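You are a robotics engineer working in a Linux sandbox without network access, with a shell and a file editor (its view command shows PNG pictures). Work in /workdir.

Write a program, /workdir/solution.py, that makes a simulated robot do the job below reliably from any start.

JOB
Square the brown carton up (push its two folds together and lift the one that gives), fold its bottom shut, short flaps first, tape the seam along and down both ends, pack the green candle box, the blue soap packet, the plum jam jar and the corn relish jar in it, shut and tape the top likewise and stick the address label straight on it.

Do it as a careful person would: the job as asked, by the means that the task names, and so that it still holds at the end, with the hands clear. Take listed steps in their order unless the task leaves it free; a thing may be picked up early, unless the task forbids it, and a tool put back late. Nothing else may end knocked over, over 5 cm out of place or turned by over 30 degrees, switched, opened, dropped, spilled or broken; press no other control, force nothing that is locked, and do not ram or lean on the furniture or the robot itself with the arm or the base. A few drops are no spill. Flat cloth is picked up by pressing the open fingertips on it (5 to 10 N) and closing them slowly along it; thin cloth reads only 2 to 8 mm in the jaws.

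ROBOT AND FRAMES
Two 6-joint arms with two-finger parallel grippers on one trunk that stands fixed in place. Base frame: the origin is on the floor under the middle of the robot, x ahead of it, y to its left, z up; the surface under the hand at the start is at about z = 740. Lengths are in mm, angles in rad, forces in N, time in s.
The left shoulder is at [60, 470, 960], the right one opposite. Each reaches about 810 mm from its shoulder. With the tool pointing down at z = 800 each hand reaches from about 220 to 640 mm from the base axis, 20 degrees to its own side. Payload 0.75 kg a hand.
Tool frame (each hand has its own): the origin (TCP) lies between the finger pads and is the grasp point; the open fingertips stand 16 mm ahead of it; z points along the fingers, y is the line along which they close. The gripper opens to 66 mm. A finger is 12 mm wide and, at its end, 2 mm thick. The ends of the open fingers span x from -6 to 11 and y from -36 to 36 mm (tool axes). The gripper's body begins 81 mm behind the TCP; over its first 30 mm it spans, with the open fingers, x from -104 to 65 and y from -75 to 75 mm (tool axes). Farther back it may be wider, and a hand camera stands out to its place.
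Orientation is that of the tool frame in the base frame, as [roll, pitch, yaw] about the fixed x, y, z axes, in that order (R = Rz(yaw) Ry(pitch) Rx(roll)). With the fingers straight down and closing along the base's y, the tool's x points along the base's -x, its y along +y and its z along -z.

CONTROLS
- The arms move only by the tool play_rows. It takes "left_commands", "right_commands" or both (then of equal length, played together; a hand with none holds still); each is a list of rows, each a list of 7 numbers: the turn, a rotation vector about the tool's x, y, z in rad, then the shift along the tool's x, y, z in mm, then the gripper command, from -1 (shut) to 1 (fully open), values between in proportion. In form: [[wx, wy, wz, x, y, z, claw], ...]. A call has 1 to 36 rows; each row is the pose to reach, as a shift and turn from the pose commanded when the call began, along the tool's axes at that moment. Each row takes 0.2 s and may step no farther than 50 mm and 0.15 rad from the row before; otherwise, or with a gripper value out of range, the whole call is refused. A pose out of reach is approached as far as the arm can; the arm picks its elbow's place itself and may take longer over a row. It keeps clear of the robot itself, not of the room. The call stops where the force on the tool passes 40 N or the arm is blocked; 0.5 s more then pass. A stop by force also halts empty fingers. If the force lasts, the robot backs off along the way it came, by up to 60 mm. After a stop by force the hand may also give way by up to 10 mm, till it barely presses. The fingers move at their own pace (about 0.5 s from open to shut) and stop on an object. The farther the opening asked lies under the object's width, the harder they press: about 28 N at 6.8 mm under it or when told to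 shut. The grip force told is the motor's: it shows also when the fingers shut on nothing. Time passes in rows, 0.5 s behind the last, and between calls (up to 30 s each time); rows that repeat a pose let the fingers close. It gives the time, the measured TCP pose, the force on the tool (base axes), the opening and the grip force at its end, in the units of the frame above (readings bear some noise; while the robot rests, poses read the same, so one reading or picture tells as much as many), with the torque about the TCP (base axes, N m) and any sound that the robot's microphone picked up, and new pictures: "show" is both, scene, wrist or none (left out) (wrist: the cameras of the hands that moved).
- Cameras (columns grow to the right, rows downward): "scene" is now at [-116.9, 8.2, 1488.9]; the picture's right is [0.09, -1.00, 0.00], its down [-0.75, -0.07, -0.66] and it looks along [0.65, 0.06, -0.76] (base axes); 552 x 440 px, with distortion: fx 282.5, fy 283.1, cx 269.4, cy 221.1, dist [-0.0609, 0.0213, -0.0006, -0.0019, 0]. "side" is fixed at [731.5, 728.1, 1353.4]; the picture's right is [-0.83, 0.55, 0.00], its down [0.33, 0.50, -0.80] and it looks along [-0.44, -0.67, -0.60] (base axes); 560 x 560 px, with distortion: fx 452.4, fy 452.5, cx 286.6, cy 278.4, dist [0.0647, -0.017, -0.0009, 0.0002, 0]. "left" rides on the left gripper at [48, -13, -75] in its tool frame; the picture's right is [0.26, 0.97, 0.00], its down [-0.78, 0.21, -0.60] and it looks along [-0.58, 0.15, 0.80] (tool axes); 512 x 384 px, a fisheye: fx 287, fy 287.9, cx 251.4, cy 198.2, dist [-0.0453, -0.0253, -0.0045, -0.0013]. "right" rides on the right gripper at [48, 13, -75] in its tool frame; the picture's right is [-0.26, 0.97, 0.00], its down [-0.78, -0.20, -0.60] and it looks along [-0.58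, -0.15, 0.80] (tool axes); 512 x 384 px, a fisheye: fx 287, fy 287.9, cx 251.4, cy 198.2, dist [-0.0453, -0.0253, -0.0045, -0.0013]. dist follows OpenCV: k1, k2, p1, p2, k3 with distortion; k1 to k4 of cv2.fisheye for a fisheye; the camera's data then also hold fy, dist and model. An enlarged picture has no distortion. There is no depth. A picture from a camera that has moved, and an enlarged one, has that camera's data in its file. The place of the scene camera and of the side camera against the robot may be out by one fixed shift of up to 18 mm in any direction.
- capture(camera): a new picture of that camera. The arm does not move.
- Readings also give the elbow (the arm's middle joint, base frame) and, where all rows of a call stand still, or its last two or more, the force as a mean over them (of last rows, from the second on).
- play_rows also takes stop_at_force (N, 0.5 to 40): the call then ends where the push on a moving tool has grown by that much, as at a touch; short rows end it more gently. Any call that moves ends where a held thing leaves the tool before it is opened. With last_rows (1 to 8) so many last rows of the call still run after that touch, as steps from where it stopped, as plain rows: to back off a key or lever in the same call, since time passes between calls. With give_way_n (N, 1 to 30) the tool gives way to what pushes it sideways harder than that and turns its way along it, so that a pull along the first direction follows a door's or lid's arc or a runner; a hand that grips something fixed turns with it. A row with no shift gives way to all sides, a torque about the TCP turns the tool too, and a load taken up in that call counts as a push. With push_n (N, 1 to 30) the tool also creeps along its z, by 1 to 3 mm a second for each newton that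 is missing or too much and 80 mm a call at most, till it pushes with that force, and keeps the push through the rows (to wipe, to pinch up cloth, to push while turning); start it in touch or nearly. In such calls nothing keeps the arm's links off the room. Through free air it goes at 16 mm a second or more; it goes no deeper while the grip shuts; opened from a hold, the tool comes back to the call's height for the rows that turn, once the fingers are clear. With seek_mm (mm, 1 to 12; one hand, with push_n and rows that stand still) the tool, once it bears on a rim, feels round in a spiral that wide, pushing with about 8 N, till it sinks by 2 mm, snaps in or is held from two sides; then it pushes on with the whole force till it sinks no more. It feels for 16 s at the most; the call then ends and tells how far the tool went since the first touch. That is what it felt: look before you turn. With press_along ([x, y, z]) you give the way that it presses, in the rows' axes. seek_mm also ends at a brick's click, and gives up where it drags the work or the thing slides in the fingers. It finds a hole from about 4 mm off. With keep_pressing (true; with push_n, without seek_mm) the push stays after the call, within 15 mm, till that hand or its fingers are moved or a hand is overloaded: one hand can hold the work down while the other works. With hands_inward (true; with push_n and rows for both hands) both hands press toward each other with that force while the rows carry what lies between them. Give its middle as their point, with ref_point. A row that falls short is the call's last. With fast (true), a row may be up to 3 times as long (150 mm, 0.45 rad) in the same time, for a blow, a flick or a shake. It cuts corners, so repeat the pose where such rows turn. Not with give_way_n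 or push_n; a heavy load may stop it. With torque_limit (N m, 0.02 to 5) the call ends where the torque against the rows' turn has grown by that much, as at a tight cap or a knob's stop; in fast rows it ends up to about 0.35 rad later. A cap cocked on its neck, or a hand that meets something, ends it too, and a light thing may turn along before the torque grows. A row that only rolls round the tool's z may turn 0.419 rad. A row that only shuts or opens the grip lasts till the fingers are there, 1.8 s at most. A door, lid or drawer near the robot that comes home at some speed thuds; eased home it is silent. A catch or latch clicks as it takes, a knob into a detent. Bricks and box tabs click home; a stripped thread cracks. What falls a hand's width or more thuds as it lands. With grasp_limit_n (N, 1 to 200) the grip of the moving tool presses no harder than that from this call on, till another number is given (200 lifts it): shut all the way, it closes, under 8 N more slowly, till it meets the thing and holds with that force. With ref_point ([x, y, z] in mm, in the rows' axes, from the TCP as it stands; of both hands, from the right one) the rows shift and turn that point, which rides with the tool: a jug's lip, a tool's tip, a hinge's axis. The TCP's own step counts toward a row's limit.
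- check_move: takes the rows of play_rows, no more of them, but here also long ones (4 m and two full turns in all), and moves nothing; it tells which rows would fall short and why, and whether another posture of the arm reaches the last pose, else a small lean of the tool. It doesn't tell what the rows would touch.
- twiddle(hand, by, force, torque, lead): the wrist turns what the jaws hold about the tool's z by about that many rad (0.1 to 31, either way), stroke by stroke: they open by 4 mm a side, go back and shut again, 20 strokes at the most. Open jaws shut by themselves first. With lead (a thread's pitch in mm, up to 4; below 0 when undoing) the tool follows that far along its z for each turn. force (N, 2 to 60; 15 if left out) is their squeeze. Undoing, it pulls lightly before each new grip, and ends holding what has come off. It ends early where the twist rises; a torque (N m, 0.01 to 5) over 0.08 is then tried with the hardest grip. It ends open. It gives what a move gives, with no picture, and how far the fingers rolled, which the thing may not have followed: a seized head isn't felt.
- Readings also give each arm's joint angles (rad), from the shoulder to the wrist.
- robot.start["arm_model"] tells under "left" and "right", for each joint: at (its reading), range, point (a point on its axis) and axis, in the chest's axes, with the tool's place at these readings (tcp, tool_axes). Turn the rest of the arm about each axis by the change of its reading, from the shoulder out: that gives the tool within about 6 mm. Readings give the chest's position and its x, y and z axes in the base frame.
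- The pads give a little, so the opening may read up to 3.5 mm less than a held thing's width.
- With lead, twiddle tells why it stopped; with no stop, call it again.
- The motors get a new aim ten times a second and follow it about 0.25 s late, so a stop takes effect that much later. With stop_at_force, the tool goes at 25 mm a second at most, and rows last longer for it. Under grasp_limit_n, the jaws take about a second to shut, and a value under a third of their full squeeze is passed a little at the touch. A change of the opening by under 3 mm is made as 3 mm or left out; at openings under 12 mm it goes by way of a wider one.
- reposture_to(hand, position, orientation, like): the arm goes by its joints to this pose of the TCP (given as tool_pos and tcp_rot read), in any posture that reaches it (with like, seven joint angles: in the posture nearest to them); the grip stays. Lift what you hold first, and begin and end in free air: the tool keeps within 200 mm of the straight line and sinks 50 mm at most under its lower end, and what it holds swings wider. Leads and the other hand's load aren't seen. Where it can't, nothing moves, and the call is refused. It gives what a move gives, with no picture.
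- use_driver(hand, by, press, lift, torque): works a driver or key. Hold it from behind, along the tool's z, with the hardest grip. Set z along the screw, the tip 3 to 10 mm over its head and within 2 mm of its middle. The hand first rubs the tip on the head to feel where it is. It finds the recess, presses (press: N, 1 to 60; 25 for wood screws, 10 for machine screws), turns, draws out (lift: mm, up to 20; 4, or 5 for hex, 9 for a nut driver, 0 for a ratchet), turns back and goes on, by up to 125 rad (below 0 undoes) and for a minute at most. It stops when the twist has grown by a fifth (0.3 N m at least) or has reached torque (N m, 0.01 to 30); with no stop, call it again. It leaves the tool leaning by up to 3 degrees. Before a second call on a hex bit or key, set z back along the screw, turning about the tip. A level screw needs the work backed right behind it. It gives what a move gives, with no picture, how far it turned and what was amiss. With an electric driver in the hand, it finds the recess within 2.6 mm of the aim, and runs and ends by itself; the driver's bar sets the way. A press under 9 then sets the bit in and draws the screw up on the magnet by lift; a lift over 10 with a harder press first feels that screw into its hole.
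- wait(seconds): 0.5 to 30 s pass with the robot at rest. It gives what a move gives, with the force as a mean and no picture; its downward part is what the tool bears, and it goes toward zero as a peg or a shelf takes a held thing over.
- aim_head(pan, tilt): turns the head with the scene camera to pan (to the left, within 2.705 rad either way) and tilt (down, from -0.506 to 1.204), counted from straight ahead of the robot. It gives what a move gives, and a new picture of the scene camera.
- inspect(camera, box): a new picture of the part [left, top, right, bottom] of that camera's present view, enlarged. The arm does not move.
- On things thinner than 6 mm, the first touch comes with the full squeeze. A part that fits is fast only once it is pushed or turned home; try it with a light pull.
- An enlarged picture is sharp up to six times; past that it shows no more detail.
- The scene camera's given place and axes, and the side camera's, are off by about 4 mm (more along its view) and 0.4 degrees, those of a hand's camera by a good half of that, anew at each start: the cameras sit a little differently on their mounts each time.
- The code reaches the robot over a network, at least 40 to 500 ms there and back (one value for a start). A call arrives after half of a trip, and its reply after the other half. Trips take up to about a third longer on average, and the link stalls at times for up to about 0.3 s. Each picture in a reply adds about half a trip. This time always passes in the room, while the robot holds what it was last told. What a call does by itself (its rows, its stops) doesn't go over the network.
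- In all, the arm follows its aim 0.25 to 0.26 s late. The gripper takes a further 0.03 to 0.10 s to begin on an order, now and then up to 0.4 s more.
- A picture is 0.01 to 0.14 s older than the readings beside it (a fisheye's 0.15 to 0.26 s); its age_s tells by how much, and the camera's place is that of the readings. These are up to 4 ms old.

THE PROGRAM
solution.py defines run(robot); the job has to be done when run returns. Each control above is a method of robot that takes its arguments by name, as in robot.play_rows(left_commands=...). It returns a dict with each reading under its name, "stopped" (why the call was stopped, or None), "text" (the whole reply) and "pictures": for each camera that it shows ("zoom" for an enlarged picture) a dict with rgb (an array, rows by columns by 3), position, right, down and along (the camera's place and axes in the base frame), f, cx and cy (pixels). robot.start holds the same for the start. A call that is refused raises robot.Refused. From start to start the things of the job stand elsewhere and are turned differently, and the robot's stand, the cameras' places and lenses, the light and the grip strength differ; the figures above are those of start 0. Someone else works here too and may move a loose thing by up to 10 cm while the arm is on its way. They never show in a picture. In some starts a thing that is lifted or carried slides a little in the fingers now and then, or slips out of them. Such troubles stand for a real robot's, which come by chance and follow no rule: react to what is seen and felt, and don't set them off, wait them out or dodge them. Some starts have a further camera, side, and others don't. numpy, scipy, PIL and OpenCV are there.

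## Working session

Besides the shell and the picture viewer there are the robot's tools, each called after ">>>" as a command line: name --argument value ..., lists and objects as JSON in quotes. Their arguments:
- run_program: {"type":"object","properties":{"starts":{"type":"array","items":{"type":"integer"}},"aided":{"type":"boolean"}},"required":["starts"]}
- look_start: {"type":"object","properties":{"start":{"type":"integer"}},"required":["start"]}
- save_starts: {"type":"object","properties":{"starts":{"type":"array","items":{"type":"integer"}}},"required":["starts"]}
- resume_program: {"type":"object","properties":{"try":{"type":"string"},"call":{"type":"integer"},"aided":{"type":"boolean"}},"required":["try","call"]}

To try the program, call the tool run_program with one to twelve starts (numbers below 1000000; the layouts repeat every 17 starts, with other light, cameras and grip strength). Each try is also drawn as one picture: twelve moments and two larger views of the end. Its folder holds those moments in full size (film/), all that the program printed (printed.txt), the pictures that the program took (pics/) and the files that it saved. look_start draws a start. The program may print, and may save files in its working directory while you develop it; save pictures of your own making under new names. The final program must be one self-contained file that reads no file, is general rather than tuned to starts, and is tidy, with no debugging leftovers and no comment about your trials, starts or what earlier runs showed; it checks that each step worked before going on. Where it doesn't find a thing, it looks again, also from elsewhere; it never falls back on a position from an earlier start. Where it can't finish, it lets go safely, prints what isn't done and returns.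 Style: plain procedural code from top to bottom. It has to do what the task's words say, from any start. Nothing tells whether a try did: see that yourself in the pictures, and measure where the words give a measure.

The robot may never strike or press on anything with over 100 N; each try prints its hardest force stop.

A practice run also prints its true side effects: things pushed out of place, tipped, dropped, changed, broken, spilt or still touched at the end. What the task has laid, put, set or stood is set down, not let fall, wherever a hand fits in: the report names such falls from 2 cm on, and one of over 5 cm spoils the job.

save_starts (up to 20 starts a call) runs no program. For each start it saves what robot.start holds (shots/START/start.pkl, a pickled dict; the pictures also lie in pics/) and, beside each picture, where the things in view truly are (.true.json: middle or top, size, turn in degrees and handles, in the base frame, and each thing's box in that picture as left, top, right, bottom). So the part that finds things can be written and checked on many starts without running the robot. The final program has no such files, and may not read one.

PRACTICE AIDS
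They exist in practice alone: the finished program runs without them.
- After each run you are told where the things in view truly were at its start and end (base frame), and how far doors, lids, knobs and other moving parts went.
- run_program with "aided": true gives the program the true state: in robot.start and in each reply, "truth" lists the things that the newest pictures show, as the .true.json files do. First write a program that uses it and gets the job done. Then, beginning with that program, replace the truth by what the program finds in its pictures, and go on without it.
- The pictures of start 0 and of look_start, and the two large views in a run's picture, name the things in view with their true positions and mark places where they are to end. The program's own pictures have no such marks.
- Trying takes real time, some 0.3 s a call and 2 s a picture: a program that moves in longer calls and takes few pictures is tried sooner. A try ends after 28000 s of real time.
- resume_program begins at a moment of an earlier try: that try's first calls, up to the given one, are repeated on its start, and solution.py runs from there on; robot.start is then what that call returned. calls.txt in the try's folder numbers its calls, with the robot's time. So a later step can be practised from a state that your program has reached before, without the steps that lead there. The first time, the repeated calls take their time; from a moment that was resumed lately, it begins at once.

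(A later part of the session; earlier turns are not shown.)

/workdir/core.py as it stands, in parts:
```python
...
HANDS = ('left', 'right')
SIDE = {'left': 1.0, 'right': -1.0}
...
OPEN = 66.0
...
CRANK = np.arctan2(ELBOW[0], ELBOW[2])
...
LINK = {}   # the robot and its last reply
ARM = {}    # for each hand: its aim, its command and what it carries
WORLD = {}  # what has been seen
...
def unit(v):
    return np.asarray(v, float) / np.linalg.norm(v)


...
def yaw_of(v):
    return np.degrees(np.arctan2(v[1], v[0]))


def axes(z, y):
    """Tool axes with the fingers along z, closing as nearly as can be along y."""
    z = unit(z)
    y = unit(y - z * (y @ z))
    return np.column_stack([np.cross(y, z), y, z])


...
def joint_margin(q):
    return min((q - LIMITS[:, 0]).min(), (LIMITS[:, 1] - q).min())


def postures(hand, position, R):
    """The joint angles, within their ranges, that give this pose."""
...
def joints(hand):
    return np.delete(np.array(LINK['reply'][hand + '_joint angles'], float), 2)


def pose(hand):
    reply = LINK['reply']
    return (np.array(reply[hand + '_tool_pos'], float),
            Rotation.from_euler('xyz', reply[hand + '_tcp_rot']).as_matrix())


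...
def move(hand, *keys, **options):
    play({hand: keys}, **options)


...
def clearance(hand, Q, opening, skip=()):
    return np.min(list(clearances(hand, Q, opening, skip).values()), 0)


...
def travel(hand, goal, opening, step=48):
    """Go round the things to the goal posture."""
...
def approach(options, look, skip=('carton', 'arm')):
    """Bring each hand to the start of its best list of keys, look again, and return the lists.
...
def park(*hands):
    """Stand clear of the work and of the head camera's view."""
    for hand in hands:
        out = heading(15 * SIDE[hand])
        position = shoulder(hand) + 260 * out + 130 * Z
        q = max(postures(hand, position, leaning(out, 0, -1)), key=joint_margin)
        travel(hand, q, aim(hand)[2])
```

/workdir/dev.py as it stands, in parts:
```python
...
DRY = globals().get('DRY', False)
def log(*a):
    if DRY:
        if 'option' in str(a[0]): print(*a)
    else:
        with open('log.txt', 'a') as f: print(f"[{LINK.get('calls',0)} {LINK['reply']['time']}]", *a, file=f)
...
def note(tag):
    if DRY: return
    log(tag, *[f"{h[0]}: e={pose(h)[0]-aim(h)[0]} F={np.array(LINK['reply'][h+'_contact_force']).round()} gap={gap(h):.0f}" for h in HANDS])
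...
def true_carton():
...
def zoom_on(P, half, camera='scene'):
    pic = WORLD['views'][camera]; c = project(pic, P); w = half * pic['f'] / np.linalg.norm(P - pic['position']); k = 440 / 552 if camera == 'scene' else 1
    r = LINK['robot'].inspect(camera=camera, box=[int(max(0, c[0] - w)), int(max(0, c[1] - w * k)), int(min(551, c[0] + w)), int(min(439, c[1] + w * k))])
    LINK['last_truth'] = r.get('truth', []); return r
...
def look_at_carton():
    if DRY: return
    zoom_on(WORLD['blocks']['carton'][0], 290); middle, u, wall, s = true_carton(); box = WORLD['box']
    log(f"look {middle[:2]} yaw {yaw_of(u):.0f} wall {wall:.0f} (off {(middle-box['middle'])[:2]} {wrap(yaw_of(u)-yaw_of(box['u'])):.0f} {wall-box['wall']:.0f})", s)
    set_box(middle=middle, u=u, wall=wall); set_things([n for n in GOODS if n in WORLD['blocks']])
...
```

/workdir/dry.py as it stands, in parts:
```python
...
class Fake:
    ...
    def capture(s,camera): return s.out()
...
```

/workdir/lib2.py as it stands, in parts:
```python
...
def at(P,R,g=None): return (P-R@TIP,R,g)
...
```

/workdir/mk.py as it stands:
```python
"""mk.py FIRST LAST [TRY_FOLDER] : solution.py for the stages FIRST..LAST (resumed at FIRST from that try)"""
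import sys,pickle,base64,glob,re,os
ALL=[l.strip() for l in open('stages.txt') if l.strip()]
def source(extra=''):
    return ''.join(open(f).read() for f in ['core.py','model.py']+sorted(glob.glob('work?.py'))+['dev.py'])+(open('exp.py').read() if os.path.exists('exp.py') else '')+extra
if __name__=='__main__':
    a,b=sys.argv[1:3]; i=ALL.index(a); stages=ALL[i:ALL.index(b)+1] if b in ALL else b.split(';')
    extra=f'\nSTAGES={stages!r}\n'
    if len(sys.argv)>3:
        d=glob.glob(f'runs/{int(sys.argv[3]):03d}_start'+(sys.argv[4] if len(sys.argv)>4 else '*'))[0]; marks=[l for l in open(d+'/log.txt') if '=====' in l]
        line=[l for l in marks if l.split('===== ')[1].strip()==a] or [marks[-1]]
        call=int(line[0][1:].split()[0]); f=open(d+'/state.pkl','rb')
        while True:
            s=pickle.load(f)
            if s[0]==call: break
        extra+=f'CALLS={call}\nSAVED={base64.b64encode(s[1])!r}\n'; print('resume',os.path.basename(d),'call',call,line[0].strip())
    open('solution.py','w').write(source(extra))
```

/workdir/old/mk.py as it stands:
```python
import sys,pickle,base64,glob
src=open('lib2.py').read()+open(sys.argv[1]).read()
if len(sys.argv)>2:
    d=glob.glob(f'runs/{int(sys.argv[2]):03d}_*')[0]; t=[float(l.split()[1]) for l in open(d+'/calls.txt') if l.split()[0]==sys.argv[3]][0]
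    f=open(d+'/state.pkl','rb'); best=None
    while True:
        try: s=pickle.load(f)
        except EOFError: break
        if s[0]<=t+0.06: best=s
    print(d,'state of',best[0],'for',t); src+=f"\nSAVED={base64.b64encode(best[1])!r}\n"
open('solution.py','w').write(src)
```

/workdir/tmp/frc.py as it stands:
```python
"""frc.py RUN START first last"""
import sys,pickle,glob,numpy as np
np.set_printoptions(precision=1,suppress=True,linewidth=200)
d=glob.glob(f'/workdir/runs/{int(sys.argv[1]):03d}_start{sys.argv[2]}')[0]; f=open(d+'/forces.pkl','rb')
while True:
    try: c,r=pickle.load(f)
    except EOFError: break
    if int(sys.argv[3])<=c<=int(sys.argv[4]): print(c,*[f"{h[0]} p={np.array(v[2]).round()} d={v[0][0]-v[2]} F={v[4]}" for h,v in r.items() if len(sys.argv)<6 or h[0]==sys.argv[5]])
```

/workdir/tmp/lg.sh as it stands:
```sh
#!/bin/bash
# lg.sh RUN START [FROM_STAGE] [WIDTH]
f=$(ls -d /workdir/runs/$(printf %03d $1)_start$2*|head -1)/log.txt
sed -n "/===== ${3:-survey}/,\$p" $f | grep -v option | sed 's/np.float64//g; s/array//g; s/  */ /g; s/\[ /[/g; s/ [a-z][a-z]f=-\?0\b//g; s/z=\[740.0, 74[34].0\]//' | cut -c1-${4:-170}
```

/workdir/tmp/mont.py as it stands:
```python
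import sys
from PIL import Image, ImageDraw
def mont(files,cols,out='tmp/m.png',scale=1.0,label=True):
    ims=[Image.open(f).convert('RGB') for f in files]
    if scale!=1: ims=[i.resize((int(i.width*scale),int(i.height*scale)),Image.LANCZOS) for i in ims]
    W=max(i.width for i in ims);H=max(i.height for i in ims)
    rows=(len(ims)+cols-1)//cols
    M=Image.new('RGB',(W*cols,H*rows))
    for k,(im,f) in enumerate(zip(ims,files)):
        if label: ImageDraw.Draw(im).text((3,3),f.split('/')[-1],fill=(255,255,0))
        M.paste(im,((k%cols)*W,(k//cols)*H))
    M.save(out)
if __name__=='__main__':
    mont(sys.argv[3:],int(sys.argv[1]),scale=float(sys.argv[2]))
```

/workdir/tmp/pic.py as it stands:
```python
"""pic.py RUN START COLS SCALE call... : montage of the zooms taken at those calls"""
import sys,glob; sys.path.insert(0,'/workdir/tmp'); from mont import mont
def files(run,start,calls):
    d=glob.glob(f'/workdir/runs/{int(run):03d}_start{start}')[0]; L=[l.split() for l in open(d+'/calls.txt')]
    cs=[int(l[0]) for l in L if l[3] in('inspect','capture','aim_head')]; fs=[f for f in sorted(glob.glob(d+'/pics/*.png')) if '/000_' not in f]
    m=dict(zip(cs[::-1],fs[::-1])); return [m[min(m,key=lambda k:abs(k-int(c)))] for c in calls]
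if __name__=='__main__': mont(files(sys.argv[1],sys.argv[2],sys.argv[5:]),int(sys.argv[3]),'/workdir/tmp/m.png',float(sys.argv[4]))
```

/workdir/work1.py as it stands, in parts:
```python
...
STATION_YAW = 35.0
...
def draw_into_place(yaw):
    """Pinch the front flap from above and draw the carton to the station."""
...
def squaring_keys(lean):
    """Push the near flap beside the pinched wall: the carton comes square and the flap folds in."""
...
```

```bash
cd /workdir; for s in 0 1; do echo "--- $s"; tmp/lg.sh 78 $s square_up 170; done
```

```text
--- 0
--- 1
[13 22.6] ===== square_up
[16 31.8] look [415. 20.1] yaw 90 wall 2 (off [0. 0.1] 0 2) tilt=0  bw=178 lw=2
[34 52.1] touch {'left': ([-0. , -0. , -3.2]), 'right': ([-0. , -0. , -2.2])} 25.0
[34 52.1] squeezed l: e=[9.2 13.6 1.6] F=[-4. 14. 7.] gap=0 r: e=[3. -11.4 -0.4] F=[-8. -16. 8.] gap=56
[35 54.5] lifted -12.3 23.0 l: e=[9.7 13.3 1.7] F=[-2. 12. 3.] gap=0 r: e=[7.1 -9.7 2.1] F=[-2. -9. 0.] gap=55
[36 54.5] tilt=0 z=[740.0, 745.0] bw=146 lw=34
[41 65.5] caged l: e=[6.2 5.2 1.5] F=[1. 2. 3.] gap=0 r: e=[3.6 -1.5 6. ] F=[-3. -5. 12.] gap=66
[42 65.5] tilt=1 z=[740.0, 748.0] bw=85 lw=95 rw=95
[45 73.8] bent l: e=[-1.5 0.9 -0.9] F=[4. 1. 1.] gap=0 r: e=[4. -0.1 5.4] F=[-1. -1. 11.] gap=66
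[46 73.8] tilt=0  bw=69 lw=111 rw=111
[48 76.8] bent l: e=[-1.5 0.9 -0.9] F=[4. -0. 2.] gap=0 r: e=[-1.1 -4.1 -8.8] F=[-3. -3. 10.] gap=66
[49 76.8] tilt=0  bw=45 lw=135 rw=135
[51 79.3] look [411.4 -13.6] yaw 88 wall 118 (off [-3.6 -2.2] -2 18) tilt=0  bw=62 lw=118 rw=118
[51 79.3] ===== stand_up
[53 83.7] look [411.4 -13.6] yaw 88 wall 118 (off [0. 0.] 0 0) tilt=0  bw=62 lw=118 rw=118
[61 92.1] look [411.6 -18.5] yaw 88 wall 123 (off [0.2 -4.9] 0 5) tilt=0  bw=57 lw=123 rw=123
[64 102.7] look [411.6 -19.2] yaw 88 wall 123 (off [0. -0.8] 0 0) tilt=0  bw=57 lw=123 rw=123
[69 109.4] pinched l: e=[-2.6 1.7 -4.8] F=[1. -1. 4.] gap=0 r: e=[1.4 1.5 1.5] F=[1. 6. -4.] gap=3
[72 121.2] hanging l: e=[-1. -1.6 -0.3] F=[5. 1. 2.] gap=0 r: e=[1.6 -1. 1.2] F=[5. 4. 1.] gap=3
[76 126.4] look [350.1 47.7] yaw 21 wall 83 (off [-14.9 42.7] -14 11) tilt=90 z=[826.0, 927.0] bbf=-1 btf=1 bw=97 lw=83 rw=83
[76 126.4] ===== fold_bottom_short_flaps
[78 131.0] look [350.1 47.7] yaw 21 wall 83 (off [0. 0.] 0 0) tilt=90 z=[826.0, 927.0] bbf=-1 btf=1 bw=97 ftf=2 lw=83 rw=83
[84 138.5] look [356.2 -2.3] yaw 37 wall 82 (off [-0.8 -1.7] 2 -1) tilt=91 z=[827.0, 930.0] bbf=-1 bw=98 fbf=-2 ftf=1 lw=82 rw=82
[86 147.1] look [356.1 -2.4] yaw 37 wall 82 (off [-0.1 -0.1] 0 -0) tilt=91 z=[828.0, 930.0] bbf=-1 bw=98 fbf=-2 ftf=1 lw=82 rw=82
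[94 160.0] look [416.7 28.8] yaw 60 wall 86 (off [51.7 23.8] 23 -2) tilt=90 z=[825.0, 931.0] bbf=-1 bw=94 fbf=-1 ftf=-11 lw=86 rbf=2 rw=86
[99 174.3] look [423. 17.4] yaw 74 wall 70 (off [6.3 -11.4] 14 -16) tilt=89 z=[822.0, 925.0] bbf=-1 bw=110 fbf=-1 ftf=-20 lw=70 rbf=-2 rtf=-2 rw=70
[101 177.1] look [424.1 17.5] yaw 74 wall 70 (off [1.1 0.1] 0 0) tilt=89 z=[822.0, 925.0] bbf=-1 bw=110 fbf=-1 ftf=-20 lw=70 rbf=-2 rtf=-2 rw=70
[104 186.1] creased l: e=[14.9 1.6 39.9] F=[11. -1. 16.] gap=9 r: e=[4.5 2.6 18.7] F=[-10. -8. 30.] gap=57
[109 206.4] look [423.9 -0.7] yaw 69 wall 72 (off [-0.2 -18.2] -5 1) tilt=90 z=[825.0, 927.0] bbf=-1 btf=5 bw=108 fbf=-12 lbf=32 lw=72 rtf=-1 rw=72
[111 208.9] look [422.9 -2.7] yaw 69 wall 72 (off [-1. -2.] 0 0) tilt=90 z=[825.0, 927.0] bbf=-1 bw=108 fbf=-12 lbf=32 lw=72 rbf=-1 rtf=-1 rw=72
[114 216.9] creased l: e=[0.1 0.3 -0.1] F=[-6. 4. -3.] gap=66 r: e=[6. 3.4 29.7] F=[0. -0. 14.] gap=10
[116 221.5] look [442.1 27.1] yaw 72 wall 71 (off [19.2 29.8] 3 -1) tilt=90 z=[825.0, 926.0] bbf=-1 bw=109 fbf=-12 lbf=32 lw=71 rbf=-16 rtf=-1 rw=71
[116 221.5] ===== turn_for_taping
[118 226.9] look [442.1 27.1] yaw 72 wall 71 (off [0. 0.] 0 0) tilt=90 z=[825.0, 926.0] bbf=-1 bw=109 fbf=-12 ftf=-8 lbf=32 lw=71 rbf=-16 rtf=-1 rw=71
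[124 236.9] ===== fold_long_flaps
[127 246.5] look [430.2 68. ] yaw 43 wall 90 (off [87.6 78.7] 8 19) tilt=90 z=[825.0, 926.0] bbf=-1 btf=5 bw=90 fbf=-8 ftf=-8 lbf=31 lw=90 rbf=-11 rw=90
[128 249.5] TROUBLE the right hand cannot reach [564. 27. 997.]
[129 249.5] END tilt=90 z=[825.0, 926.0] bbf=-1 btf=5 bw=90 fbf=-8 ftf=-8 lbf=31 lw=90 rbf=-11 rw=90
```

```bash
cd /workdir && python3 tmp/frc.py 78 0 14 25 l | cut -c1-200; python3 tmp/frc.py 78 1 79 96 | cut -c1-200; python3 tmp/pic.py 78 1 2 1 84 86 94 99; sed -n 670,676p solution.py
```

```text
14 l p=[309. 248. 761.] d=[-0.6 -2.2 -3.5] F=[-2.1, 1.4, 3.5]
15 l p=[310. 248. 758.] d=[-1.5 -2.4 -3.6] F=[-2.1, 1.2, 2.9]
16 l p=[310. 249. 755.] d=[-1.2 -2.6 -3.3] F=[-1.8, 2.4, 3.2]
17 l p=[310. 248. 753.] d=[-1.5 -1.8 -4.2] F=[-4.3, 2.9, 8.3]
18 l p=[311. 247. 752.] d=[-2.7 -1.4 -6.9] F=[-11.4, 10.5, 22.0]
19 l p=[309. 248. 753.] d=[-3.6  0.8  1.8] F=[3.5, -2.2, -3.4]
20 l p=[309. 249. 753.] d=[-3.2  0.5  1.8] F=[3.2, -1.1, -3.3]
21 l p=[308. 249. 753.] d=[-3.1  0.4  1.9] F=[3.1, -2.0, -3.3]
22 l p=[309. 249. 753.] d=[-3.2  0.4  1.8] F=[2.9, -1.3, -3.1]
23 l p=[309. 249. 753.] d=[-3.2  0.4  1.8] F=[1.7, -0.9, -2.3]
24 l p=[308. 249. 753.] d=[-3.   0.4  2.3] F=[2.0, -2.0, -3.2]
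25 l p=[311. 248. 754.] d=[-3.4 -7.5 -6.6] F=[0.0, 1.2, 1.3]
79 l p=[ 368.  146. 1060.] d=[ 0.2 -0.7 -0.2] F=[-2.7, 3.4, -2.6] r p=[ 401. -135. 1029.] d=[-2.2 -2.5  3.7] F=[2.8, 3.4, 0.2]
80 l p=[ 367.  147. 1059.] d=[-1.5  3.8 12.1] F=[5.1, -5.9, 2.6] r p=[ 401. -135. 1029.] d=[-2.2 -2.4  3.7] F=[3.4, 3.6, 0.0]
81 l p=[ 369.  148. 1003.] d=[-1.3  0.9 -4.8] F=[-0.1, -1.2, 1.6] r p=[ 401. -135. 1029.] d=[-2.2 -2.4  3.7] F=[3.8, 3.3, 0.1]
82 l p=[ 369.  148. 1000.] d=[-1.4  0.4 -1.2] F=[-1.9, 1.4, -0.4] r p=[ 401. -135. 1029.] d=[-2.2 -2.4  3.7] F=[5.1, 3.9, 0.4]
83 l p=[ 350.  102. 1002.] d=[-2.  -3.6  2. ] F=[-4.2, 5.8, -3.4] r p=[ 401. -135. 1029.] d=[-2.2 -2.4  3.7] F=[3.3, 3.1, 0.3]
85 l p=[ 351.  101. 1002.] d=[-2.2 -2.5  1.9] F=[-3.5, 4.3, -3.3] r p=[198. -62. 975.] d=[ 1.8  4.1 -3.5] F=[-0.7, -4.3, -0.2]
87 l p=[ 351.  101. 1002.] d=[-2.2 -2.5  1.9] F=[-3.6, 5.6, -2.7] r p=[199. -62. 974.] d=[ 0.1  3.3 -3.7] F=[0.0, -4.2, -1.1]
88 l p=[ 351.  101. 1002.] d=[-2.2 -2.5  1.9] F=[-3.1, 5.6, -2.3] r p=[197. -59. 972.] d=[-1.   3.8 -4.7] F=[0.4, -4.0, 0.1]
89 l p=[ 351.  101. 1002.] d=[-2.2 -2.5  1.9] F=[-4.1, 5.9, -2.5] r p=[198. -59. 972.] d=[ 0.  -0.7 -8.6] F=[-0.5, -0.4, 1.0]
90 l p=[ 368.  114. 1002.] d=[-19.8 -15.8   1.7] F=[5.9, 7.8, -3.2] r p=[285. -33. 964.] d=[  2.  -14.8 -49.8] F=[-8.6, -5.7, 25.8]
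91 l p=[ 365.  112. 1002.] d=[-16.8 -13.2   1.9] F=[3.8, 7.2, -3.0] r p=[288. -44. 935.] d=[  5.1 -17.2 -44.9] F=[-10.4, -5.4, 24.5]
92 l p=[ 365.  112. 1001.] d=[-16.9 -13.2   2.1] F=[4.2, 10.8, -3.6] r p=[289. -45. 933.] d=[  5.4  -8.9 -37.7] F=[-15.5, -15.7, 24.4]
93 l p=[ 366.  112. 1001.] d=[-17.3 -13.7   2.1] F=[6.9, 11.0, -1.7] r p=[290. -45. 933.] d=[  6.1  -9.2 -36. ] F=[-14.6, -17.7, 24.9]
95 l p=[360. 104. 999.] d=[-11.4  -5.7   4.5] F=[4.4, 1.6, -6.9] r p=[345. -86. 936.] d=[  1.6 -11.4 -47.7] F=[-13.5, -10.9, 30.1]
96 l p=[351. 100. 999.] d=[-2.4 -1.4  4.2] F=[-1.8, 3.9, -1.6] r p=[348. -86. 935.] d=[ -1.6 -11.6 -46.8] F=[-4.4, -2.6, 25.5]
    feel({h: -Z for h in HANDS}, 39)
    fix = {h: Z * (pose(h)[0][2] - keys[h][2][0][2] + (height if h == 'right' else -2)) for h in HANDS}
    out = {h: SIDE[h] * WORLD['box']['u'] for h in HANDS}
    move('right', shifted(keys['right'][2], fix['right'] + 27 * out['right'] + 4 * Z), step=6)
    for distance in (27, 20):
        play({h: [shifted(k[2], fix[h] + distance * out[h])] for h, k in keys.items()}, step=5)
    fix['right'] += Z * np.clip(lag('right', Z), -3, 0)
```

View /workdir/tmp/m.png

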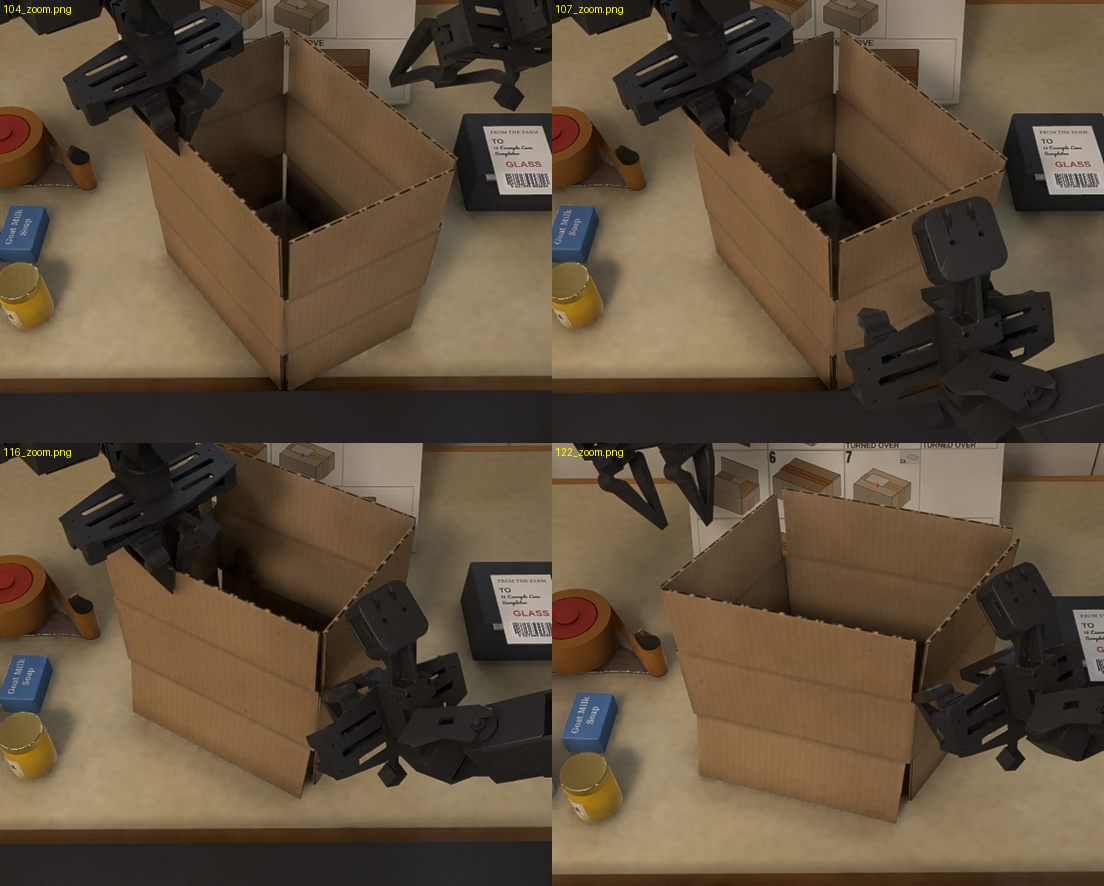

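```bash
cd /workdir && export OMP_NUM_THREADS=1 && cat > exp.py <<'E'

def probe():
    draw_into_place(STATION_YAW)
    look_at_carton()
    keys = approach({'right': lambda: [squaring_keys(lean) for lean in (55, 50)]}, look_at_carton)['right']
    for i, k in enumerate(keys[1:7]):
        move('right', k, step=6); note(f'key {i}'); zoom_on(at(-120, 40, 30), 130); log(true_carton()[0], yaw_of(true_carton()[1]), true_carton()[3])
        if i in (1, 3): LINK['robot'].capture(camera='right')
E
python3 mk.py fold_bottom_short_flaps probe 78 1
```

```text
resume 078_start1 call 76 [76 126.4] ===== fold_bottom_short_flaps
```

>>> resume_program --try "078_start1" --call 76 --aided true

```text
start 1: the program ran to its end; ended at 163 s after 28 calls; force stops 0; side effects: farm carton right bottom is still touched; farm carton front bottom is still touched; picture: runs/079_start1/film.png
truly, at the start (base frame, mm): brown carton middle [415.0, 105.0, 742.0], turned -90.0 degrees; green candle box middle [333.0, 484.0, 760.0], turned -99.0 degrees; brown carton inside top [370.0, 105.0, 828.0], turned -90.0 degrees; blue soap packet middle [410.0, 298.0, 755.0], turned -4.0 degrees; plum jam jar middle [335.0, 375.0, 773.0], turned 77.0 degrees; corn relish jar middle [324.0, 295.0, 773.0], turned -175.0 degrees; address label middle [495.0, -300.0, 815.0], turned -90.0 degrees; brown carton back bottom flap middle [321.0, -65.0, 752.0], turned to 0.0 degrees (shut 90.0, open 0.0); brown carton back wall middle [415.0, -65.0, 752.0], turned to 178.0 degrees (shut 90.0, open 0.0); brown carton front bottom flap middle [321.0, 105.0, 742.0], turned to 0.0 degrees (shut 90.0, open 0.0); brown carton left bottom flap middle [325.0, 140.0, 749.0], turned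 to 0.0 degrees (shut 90.0, open 0.0); brown carton back top flap middle [509.0, -65.0, 752.0], turned to 0.0 degrees (shut 90.0, open 0.0); brown carton left wall middle [415.0, 140.0, 749.0], turned to 2.0 degrees (shut 90.0, open 0.0); brown carton front top flap middle [509.0, 105.0, 742.0], turned to 0.0 degrees (shut 90.0, open 0.0); brown carton left top flap middle [505.0, 140.0, 749.0], turned to 0.0 degrees (shut 90.0, open 0.0); red tape gun middle [550.0, 406.0, 769.0], turned -82.0 degrees
truly, at the end (base frame, mm): brown carton middle [340.0, 83.0, 878.0], turned -138.0 degrees; green candle box middle [333.0, 484.0, 760.0], turned -99.0 degrees; brown carton inside top [398.0, 19.0, 922.0], turned -138.0 degrees; blue soap packet middle [428.0, 324.0, 755.0], turned -3.0 degrees; plum jam jar middle [335.0, 375.0, 773.0], turned 77.0 degrees; corn relish jar middle [324.0, 295.0, 773.0], turned -175.0 degrees; address label middle [495.0, -300.0, 815.0], turned -90.0 degrees; brown carton front bottom flap middle [337.0, 85.0, 971.0], turned to -3.6 degrees (shut 90.0, open 0.0); brown carton right bottom flap middle [322.0, -48.0, 966.0], turned to 8.0 degrees (shut 90.0, open 0.0); brown carton right wall middle [319.0, -52.0, 876.0], turned to 100.1 degrees (shut 90.0, open 0.0); brown carton left bottom flap middle [498.0, 112.0, 969.0], turned to -0.0 degrees (shut 90.0, open 0.0); brown carton back bottom flap middle [477.0, -24.0, 971.0], turned to -1.2 degrees (shut 90.0, open 0.0); brown carton left wall middle [498.0, 113.0, 879.0], turned to 100.1 degrees (shut 90.0, open 0.0); brown carton right top flap middle [319.0, -51.0, 786.0], turned to -0.0 degrees (shut 90.0, open 0.0); brown carton back wall middle [477.0, -23.0, 877.0], turned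 to 79.9 degrees (shut 90.0, open 0.0); brown carton front top flap middle [339.0, 85.0, 784.0], turned to -2.0 degrees (shut 90.0, open 0.0)
truly, parts that move: brown carton back bottom flap turns from 90 (shut) to 0 (open) degrees: 0 at the start, -11 to 0 on the way, -1.2 at the end; brown carton back wall turns from 90 (shut) to 0 (open) degrees: 178 at the start, 45 to 178 on the way, 79.9 at the end; brown carton front bottom flap turns from 90 (shut) to 0 (open) degrees: 0 at the start, -3.6 to 0.3 on the way, -3.6 at the end; brown carton left bottom flap turns from 90 (shut) to 0 (open) degrees: 0 at the start, 0 to 0 on the way, -0 at the end; brown carton back top flap turns from 90 (shut) to 0 (open) degrees: 0 at the start, 0 to 1.1 on the way, 1 at the end; brown carton left wall turns from 90 (shut) to 0 (open) degrees: 2 at the start, 2 to 135 on the way, 100.1 at the end; brown carton front top flap turns from 90 (shut) to 0 (open) degrees: 0 at the start, -2 to 2.1 on the way, -2 at the end; brown carton left top flap turns from 90 (shut) to 0 (open) degrees: 0 at the start, 0 to 0 on the way, 0 at the end
done 162.1
```

```bash
cd /workdir; tmp/lg.sh 79 1 probe 170; ls runs/079_start1/pics/*.png | tail -12
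```

```text
[76 126.7] ===== probe
[78 131.0] look [350.1 47.7] yaw 21 wall 83 (off [0. 0.] 0 0) tilt=90 z=[826.0, 927.0] bbf=-1 btf=1 bw=97 ftf=2 lw=83 rw=83
[84 138.5] look [355.1 -2.4] yaw 37 wall 82 (off [-1.9 -1.8] 2 -2) tilt=91 z=[828.0, 930.0] bbf=-1 bw=98 fbf=-2 ftf=1 lw=82 rw=82
[86 147.1] look [355.9 -2.5] yaw 37 wall 82 (off [0.9 -0.1] 0 -0) tilt=91 z=[828.0, 930.0] bbf=-1 bw=98 fbf=-2 ftf=1 lw=82 rw=82
[90 152.4] key 0 l: e=[0.8 0.9 -1.2] F=[-4. 6. -3.] gap=3 r: e=[-0.4 -0.5 1.7] F=[0. 5. -1.] gap=52
[91 152.4] [355.9 -2.5 879. ] 36.999999999999986 tilt=91 z=[828.0, 930.0] bbf=-1 bw=98 fbf=-2 ftf=1 lw=82 rw=82
[92 154.1] key 1 l: e=[0.8 0.9 -1.3] F=[-3. 5. -3.] gap=3 r: e=[-1.1 0.8 0.8] F=[-0. 5. -1.] gap=52
[93 154.1] [363.1 1.9 878. ] 38.00000000000001 tilt=91 z=[828.0, 929.0] bbf=-1 bw=94 fbf=-2 ftf=1 lw=86 rbf=2 rw=86
[95 156.4] key 2 l: e=[1. 1. -1.3] F=[-3. 6. -3.] gap=3 r: e=[-2.2 -0.1 -1. ] F=[-3. -6. -0.] gap=52
[96 156.4] [375.6 12.4 878. ] 38.00000000000001 tilt=91 z=[828.0, 929.0] bbf=-1 bw=82 fbf=-2 ftf=1 lw=98 rbf=4 rw=98
[97 158.2] key 3 l: e=[9.1 7.7 -1.3] F=[2. 10. -1.] gap=3 r: e=[-6.6 -0.7 -4.4] F=[-8. -11. -2.] gap=52
[98 158.2] [386.7 21.5 878. ] 36.999999999999986 tilt=90 z=[827.0, 930.0] bbf=-1 bw=80 fbf=-2 ftf=1 lw=100 rbf=4 rw=100
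[100 160.3] key 4 l: e=[16.8 14.1 -1.2] F=[7. 13. -2.] gap=3 r: e=[-12.1 3.3 -0.4] F=[-13. -14. 3.] gap=40
[101 160.3] [400.1 29.4 878. ] 40.000000000000014 tilt=90 z=[826.0, 930.0] bbf=-1 bw=80 fbf=-2 ftf=1 lw=100 rbf=5 rw=100
[102 162.1] key 5 l: e=[19.3 16.2 -1.9] F=[8. 14. -3.] gap=3 r: e=[-16.6 8.1 9.6] F=[-17. -8. 14.] gap=29
[103 162.1] [407.1 30.8 878. ] 42.000000000000014 tilt=90 z=[826.0, 929.0] bbf=-1 bw=80 fbf=-4 ftf=-2 lw=100 rbf=8 rw=100
[103 162.1] ===== end
[104 162.1] END tilt=90 z=[826.0, 929.0] bbf=-1 bw=80 fbf=-4 ftf=-2 lw=100 rbf=8 rw=100
runs/079_start1/pics/098_zoom.png
runs/079_start1/pics/105_zoom.png
runs/079_start1/pics/108_zoom.png
runs/079_start1/pics/113_zoom.png
runs/079_start1/pics/115_zoom.png
runs/079_start1/pics/116_right.png
runs/079_start1/pics/119_zoom.png
runs/079_start1/pics/121_zoom.png
runs/079_start1/pics/122_right.png
runs/079_start1/pics/124_zoom.png
runs/079_start1/pics/126_zoom.png
runs/079_start1/pics/127_zoom.png
```

```bash
cd /workdir && python3 tmp/mont.py 3 0.8 runs/079_start1/pics/{115_zoom,119_zoom,121_zoom,124_zoom,116_right,122_right}.png
```

```text
(no output)
```

View /workdir/tmp/m.png

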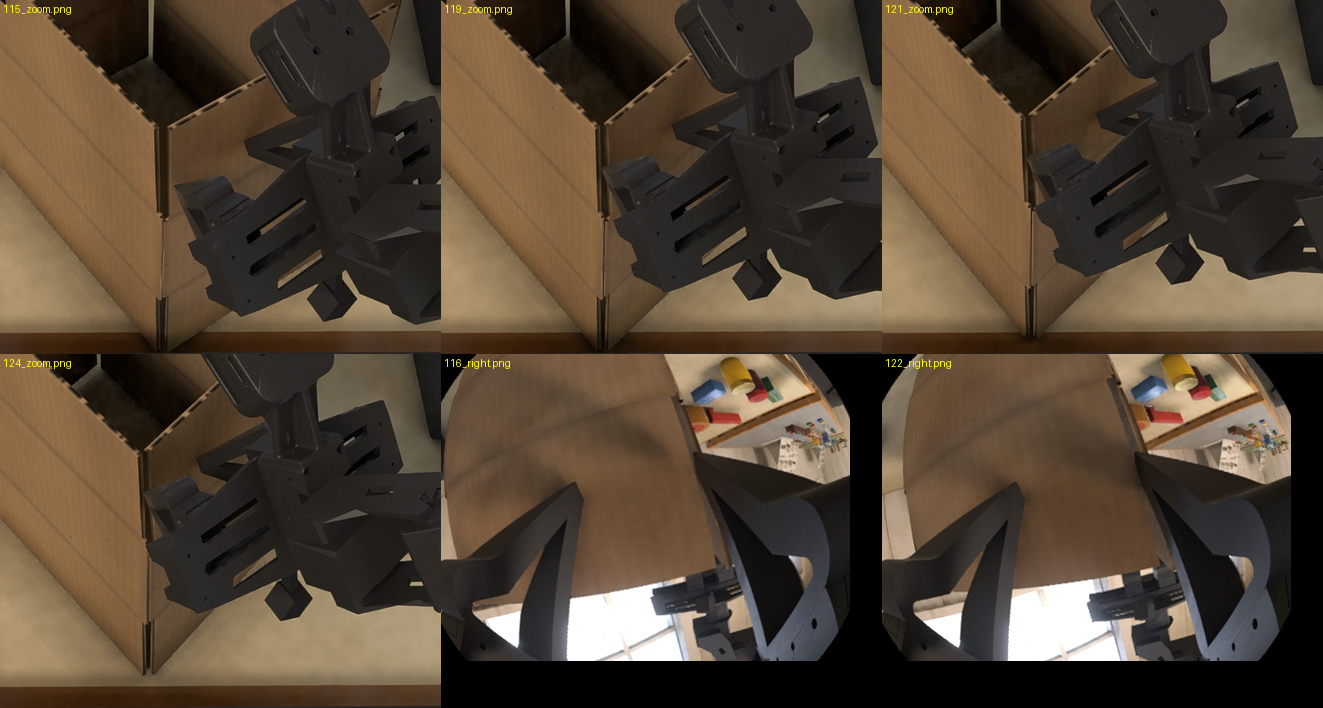

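```bash
cd /workdir && rm exp.py; python3 tmp/mont.py 4 0.62 shots/{0,1,2,3,4,6,7,8,9,10,11,12,13,14,15,16}/pics/000_scene.png; sed -n 5,20p vis.py | cut -c1-220
```

```text
    j['rgb']=np.array(Image.open(f).convert('RGB')); return j
def project(pic,P):
    d=np.asarray(P,float)-pic['position']; x,y,z=d@pic['right'],d@pic['down'],d@pic['along']
    k=pic.get('dist'); fy=pic.get('fy',pic['f'])
    if pic.get('model')=='fisheye':
        r=np.hypot(x,y)+1e-9; t=np.arctan2(r,z); s=t*(1+k[0]*t**2+k[1]*t**4+k[2]*t**6+k[3]*t**8)/r; a,b=x*s,y*s
    else:
        z=np.maximum(z,1e-3); a,b=x/z,y/z
        if k is not None:
            r=a*a+b*b; s=1+k[0]*r+k[1]*r*r+k[4]*r**3
            a,b=a*s+2*k[2]*a*b+k[3]*(r+2*a*a),b*s+k[2]*(r+2*b*b)+2*k[3]*a*b
    return np.stack([pic['cx']+pic['f']*a,pic['cy']+fy*b],-1)
def ortho(pic,O,ex,ey,xs,ys):
    P=O+xs[None,:,None]*ex+ys[:,None,None]*ey; u=project(pic,P).astype(np.float32)
    return cv2.remap(pic['rgb'],u[...,0],u[...,1],cv2.INTER_CUBIC)
def grid(im,xs,ys,step=20):
```

View /workdir/tmp/m.png

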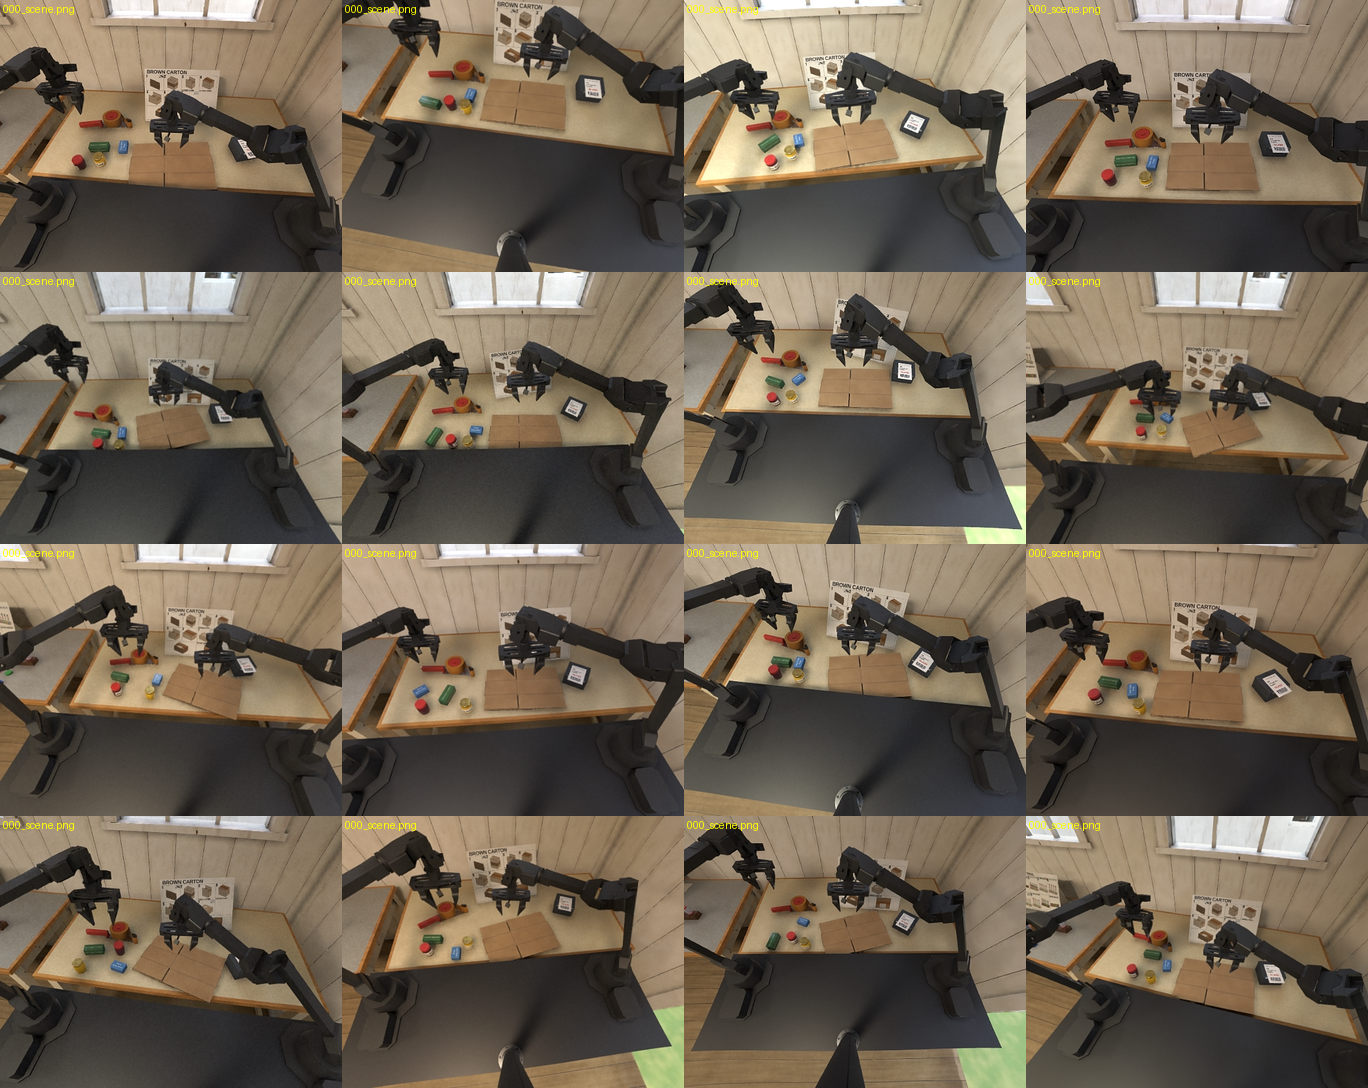

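```bash
cd /workdir && export OMP_NUM_THREADS=1 && cat > exp.py <<'E'

def view_postures(hand, count):
    rng = np.random.default_rng(hand == 'left'); out = []
    cam, along = np.array([48, -13 * SIDE[hand], -75]), unit([-0.58, 0.15 * SIDE[hand], 0.8])
    while len(out) < 400:
        d = unit([*rng.normal(0, 0.55, 2), -1]); c = WORLD['box']['middle'] + [*rng.normal(0, 25, 2), 0] - d * rng.uniform(300, 380)
        R = axes(d, rng.normal(size=3)) @ axes(along, Y).T
        for q in postures(hand, c - R @ cam, R):
            if joint_margin(q) > 0.25 and abs(q[4]) > 0.3 and q[2] - CRANK > 0.5 and clearance(hand, q, OPEN, ('arm',))[0] > 45 and (c - R @ cam)[0] > 230: out.append(q)
    out = np.array(out); pick = [0]
    while len(pick) < count: pick.append(np.argmax(np.min([np.linalg.norm((out - out[i]) / out.std(0), axis=1) for i in pick], 0)))
    rest = list(out[pick]); q = ARM[hand]['q']; order = []
    while rest: q = rest.pop(np.argmin([np.abs(r - q).max() for r in rest])); order.append(q)
    return order
def probe():
    look_at_carton()
    for hand in HANDS:
        for q in view_postures(hand, 14):
            try: travel(hand, q, OPEN)
            except Trouble as e: log(e); continue
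            if DRY: continue
            r = LINK['robot'].capture(camera=hand)
            with open('views.pkl', 'ab') as f: pickle.dump((hand, r['pictures'][hand], joints(hand), pose(hand), ARM[hand]['slack'], r['truth']), f)
        park(hand)
    look_at_carton()
    if not DRY: pickle.dump(LINK['robot'].start['arm_model'], open('arm_model.pkl', 'wb'))
E
python3 mk.py survey 'survey;probe'
```

```text
(no output)
```

>>> run_program --starts '[1,3]' --aided true

```text
start 1: the program ran to its end; ended at 206 s after 72 calls; force stops 0; side effects: none; picture: runs/080_start1/film.png
truly, at the start (base frame, mm): brown carton middle [415.0, 105.0, 742.0], turned -90.0 degrees; green candle box middle [333.0, 484.0, 760.0], turned -99.0 degrees; brown carton inside top [370.0, 105.0, 828.0], turned -90.0 degrees; blue soap packet middle [410.0, 298.0, 755.0], turned -4.0 degrees; plum jam jar middle [335.0, 375.0, 773.0], turned 77.0 degrees; corn relish jar middle [324.0, 295.0, 773.0], turned -175.0 degrees; address label middle [495.0, -300.0, 815.0], turned -90.0 degrees; brown carton back bottom flap middle [321.0, -65.0, 752.0], turned to 0.0 degrees (shut 90.0, open 0.0); brown carton back wall middle [415.0, -65.0, 752.0], turned to 178.0 degrees (shut 90.0, open 0.0); brown carton front bottom flap middle [321.0, 105.0, 742.0], turned to 0.0 degrees (shut 90.0, open 0.0); brown carton left bottom flap middle [325.0, 140.0, 749.0], turned to 0.0 degrees (shut 90.0, open 0.0); brown carton back top flap middle [509.0, -65.0, 752.0], turned to 0.0 degrees (shut 90.0, open 0.0); brown carton left wall middle [415.0, 140.0, 749.0], turned to 2.0 degrees (shut 90.0, open 0.0); brown carton front top flap middle [509.0, 105.0, 742.0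], turned to 0.0 degrees (shut 90.0, open 0.0); brown carton left top flap middle [505.0, 140.0, 749.0], turned to 0.0 degrees (shut 90.0, open 0.0); red tape gun middle [550.0, 406.0, 769.0], turned -82.0 degrees
truly, at the end (base frame, mm): brown carton middle [415.0, 105.0, 742.0], turned -90.0 degrees; green candle box middle [333.0, 484.0, 760.0], turned -99.0 degrees; brown carton inside top [370.0, 105.0, 828.0], turned -90.0 degrees; blue soap packet middle [410.0, 298.0, 755.0], turned -4.0 degrees; plum jam jar middle [335.0, 375.0, 773.0], turned 77.0 degrees; corn relish jar middle [324.0, 295.0, 773.0], turned -175.0 degrees; address label middle [495.0, -300.0, 815.0], turned -90.0 degrees; red tape gun middle [550.0, 406.0, 769.0], turned -82.0 degrees
truly, parts that move: brown carton back bottom flap turns from 90 (shut) to 0 (open) degrees: 0 at the start, 0 to 0 on the way, 0 at the end; brown carton back wall turns from 90 (shut) to 0 (open) degrees: 178 at the start, 178 to 178 on the way, 178 at the end; brown carton front bottom flap turns from 90 (shut) to 0 (open) degrees: 0 at the start, 0 to 0 on the way, 0 at the end; brown carton left bottom flap turns from 90 (shut) to 0 (open) degrees: 0 at the start, 0 to 0 on the way, 0 at the end; brown carton back top flap turns from 90 (shut) to 0 (open) degrees: 0 at the start, 0 to 0 on the way, 0 at the end; brown carton left wall turns from 90 (shut) to 0 (open) degrees: 2 at the start, 2 to 2 on the way, 2 at the end; brown carton front top flap turns from 90 (shut) to 0 (open) degrees: 0 at the start, 0 to 0 on the way, 0 at the end; brown carton left top flap turns from 90 (shut) to 0 (open) degrees: 0 at the start, 0 to 0 on the way, 0 at the end
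done 205.6

start 3: the program ran to its end; ended at 193 s after 71 calls; force stops 0; side effects: none; picture: runs/080_start3/film.png
truly, at the start (base frame, mm): brown carton middle [415.0, 5.0, 742.0], turned -90.0 degrees; green candle box middle [415.0, 325.0, 760.0], turned 98.0 degrees; brown carton inside top [370.0, 5.0, 828.0], turned -90.0 degrees; blue soap packet middle [410.0, 198.0, 755.0], turned -4.0 degrees; plum jam jar middle [311.0, 368.0, 773.0], turned 159.0 degrees; corn relish jar middle [305.0, 205.0, 773.0], turned -90.0 degrees; address label middle [495.0, -400.0, 815.0], turned -90.0 degrees; red tape gun middle [550.0, 306.0, 769.0], turned -82.0 degrees; brown carton front bottom flap middle [321.0, 5.0, 742.0], turned to 0.0 degrees (shut 90.0, open 0.0); brown carton left bottom flap middle [325.0, 40.0, 749.0], turned to 0.0 degrees (shut 90.0, open 0.0); brown carton back bottom flap middle [321.0, -165.0, 752.0], turned to 0.0 degrees (shut 90.0, open 0.0); brown carton left wall middle [415.0, 40.0, 749.0], turned to 2.0 degrees (shut 90.0, open 0.0); brown carton back wall middle [415.0, -165.0, 752.0], turned to 178.0 degrees (shut 90.0, open 0.0); brown carton left top flap middle [505.0, 40.0, 749.0], turned to 0.0 degrees (shut 90.0, open 0.0); brown carton front top flap middle [509.0, 5.0, 742.0], turned to 0.0 degrees (shut 90.0, open 0.0); brown carton back top flap middle [509.0, -165.0, 752.0], turned to 0.0 degrees (shut 90.0, open 0.0)
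truly, at the end (base frame, mm): brown carton middle [415.0, 5.0, 742.0], turned -90.0 degrees; green candle box middle [415.0, 325.0, 760.0], turned 98.0 degrees; brown carton inside top [370.0, 5.0, 828.0], turned -90.0 degrees; blue soap packet middle [410.0, 198.0, 755.0], turned -4.0 degrees; plum jam jar middle [311.0, 368.0, 773.0], turned 159.0 degrees; corn relish jar middle [305.0, 205.0, 773.0], turned -90.0 degrees; address label middle [495.0, -400.0, 815.0], turned -90.0 degrees; label feeder middle [521.0, -400.0, 777.0], turned -90.0 degrees
truly, parts that move: brown carton front bottom flap turns from 90 (shut) to 0 (open) degrees: 0 at the start, 0 to 0 on the way, 0 at the end; brown carton left bottom flap turns from 90 (shut) to 0 (open) degrees: 0 at the start, 0 to 0 on the way, 0 at the end; brown carton back bottom flap turns from 90 (shut) to 0 (open) degrees: 0 at the start, 0 to 0 on the way, 0 at the end; brown carton left wall turns from 90 (shut) to 0 (open) degrees: 2 at the start, 2 to 2 on the way, 2 at the end; brown carton back wall turns from 90 (shut) to 0 (open) degrees: 178 at the start, 178 to 178 on the way, 178 at the end; brown carton left top flap turns from 90 (shut) to 0 (open) degrees: 0 at the start, 0 to 0 on the way, 0 at the end; brown carton front top flap turns from 90 (shut) to 0 (open) degrees: 0 at the start, 0 to 0 on the way, 0 at the end; brown carton back top flap turns from 90 (shut) to 0 (open) degrees: 0 at the start, 0 to 0 on the way, 0 at the end
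done 192.3
```

```bash
cd /workdir; tmp/lg.sh 80 1 probe 170;  tmp/lg.sh 80 3 probe 170; python3 tmp/mont.py 5 0.5 $(ls runs/080_start1/pics/*_{left,right}.png | grep -v /000 | sed -n '1,10p;15,24p')
```

```text
[5 7.1] ===== probe
[6 7.1] look [415. 20.] yaw 90 wall 0 (off [0. 0.] 0 0) tilt=0  
[69 195.3] !! ["right hand out of reach, approached as far as the arm can: row 16 (row 16: the arm can't take that pose from this posture; short by 6.0 mm and 0.017 rad)"
[71 205.6] look [415. 20.] yaw 90 wall 0 (off [0. 0.] 0 0) tilt=0  
[71 205.6] ===== end
[72 205.6] END tilt=0  
[5 7.7] ===== probe
[6 7.7] look [415. -80.] yaw 90 wall 0 (off [0. 0.] 0 0) tilt=0  
[53 148.0] !! ["right hand out of reach, approached as far as the arm can: row 7 (row 7: the arm can't take that pose from this posture; short by 5.0 mm and 0.07 rad)"]
[70 192.3] look [415. -80.] yaw 90 wall 0 (off [0. 0.] 0 0) tilt=0  
[70 192.3] ===== end
[71 192.3] END tilt=0  
```

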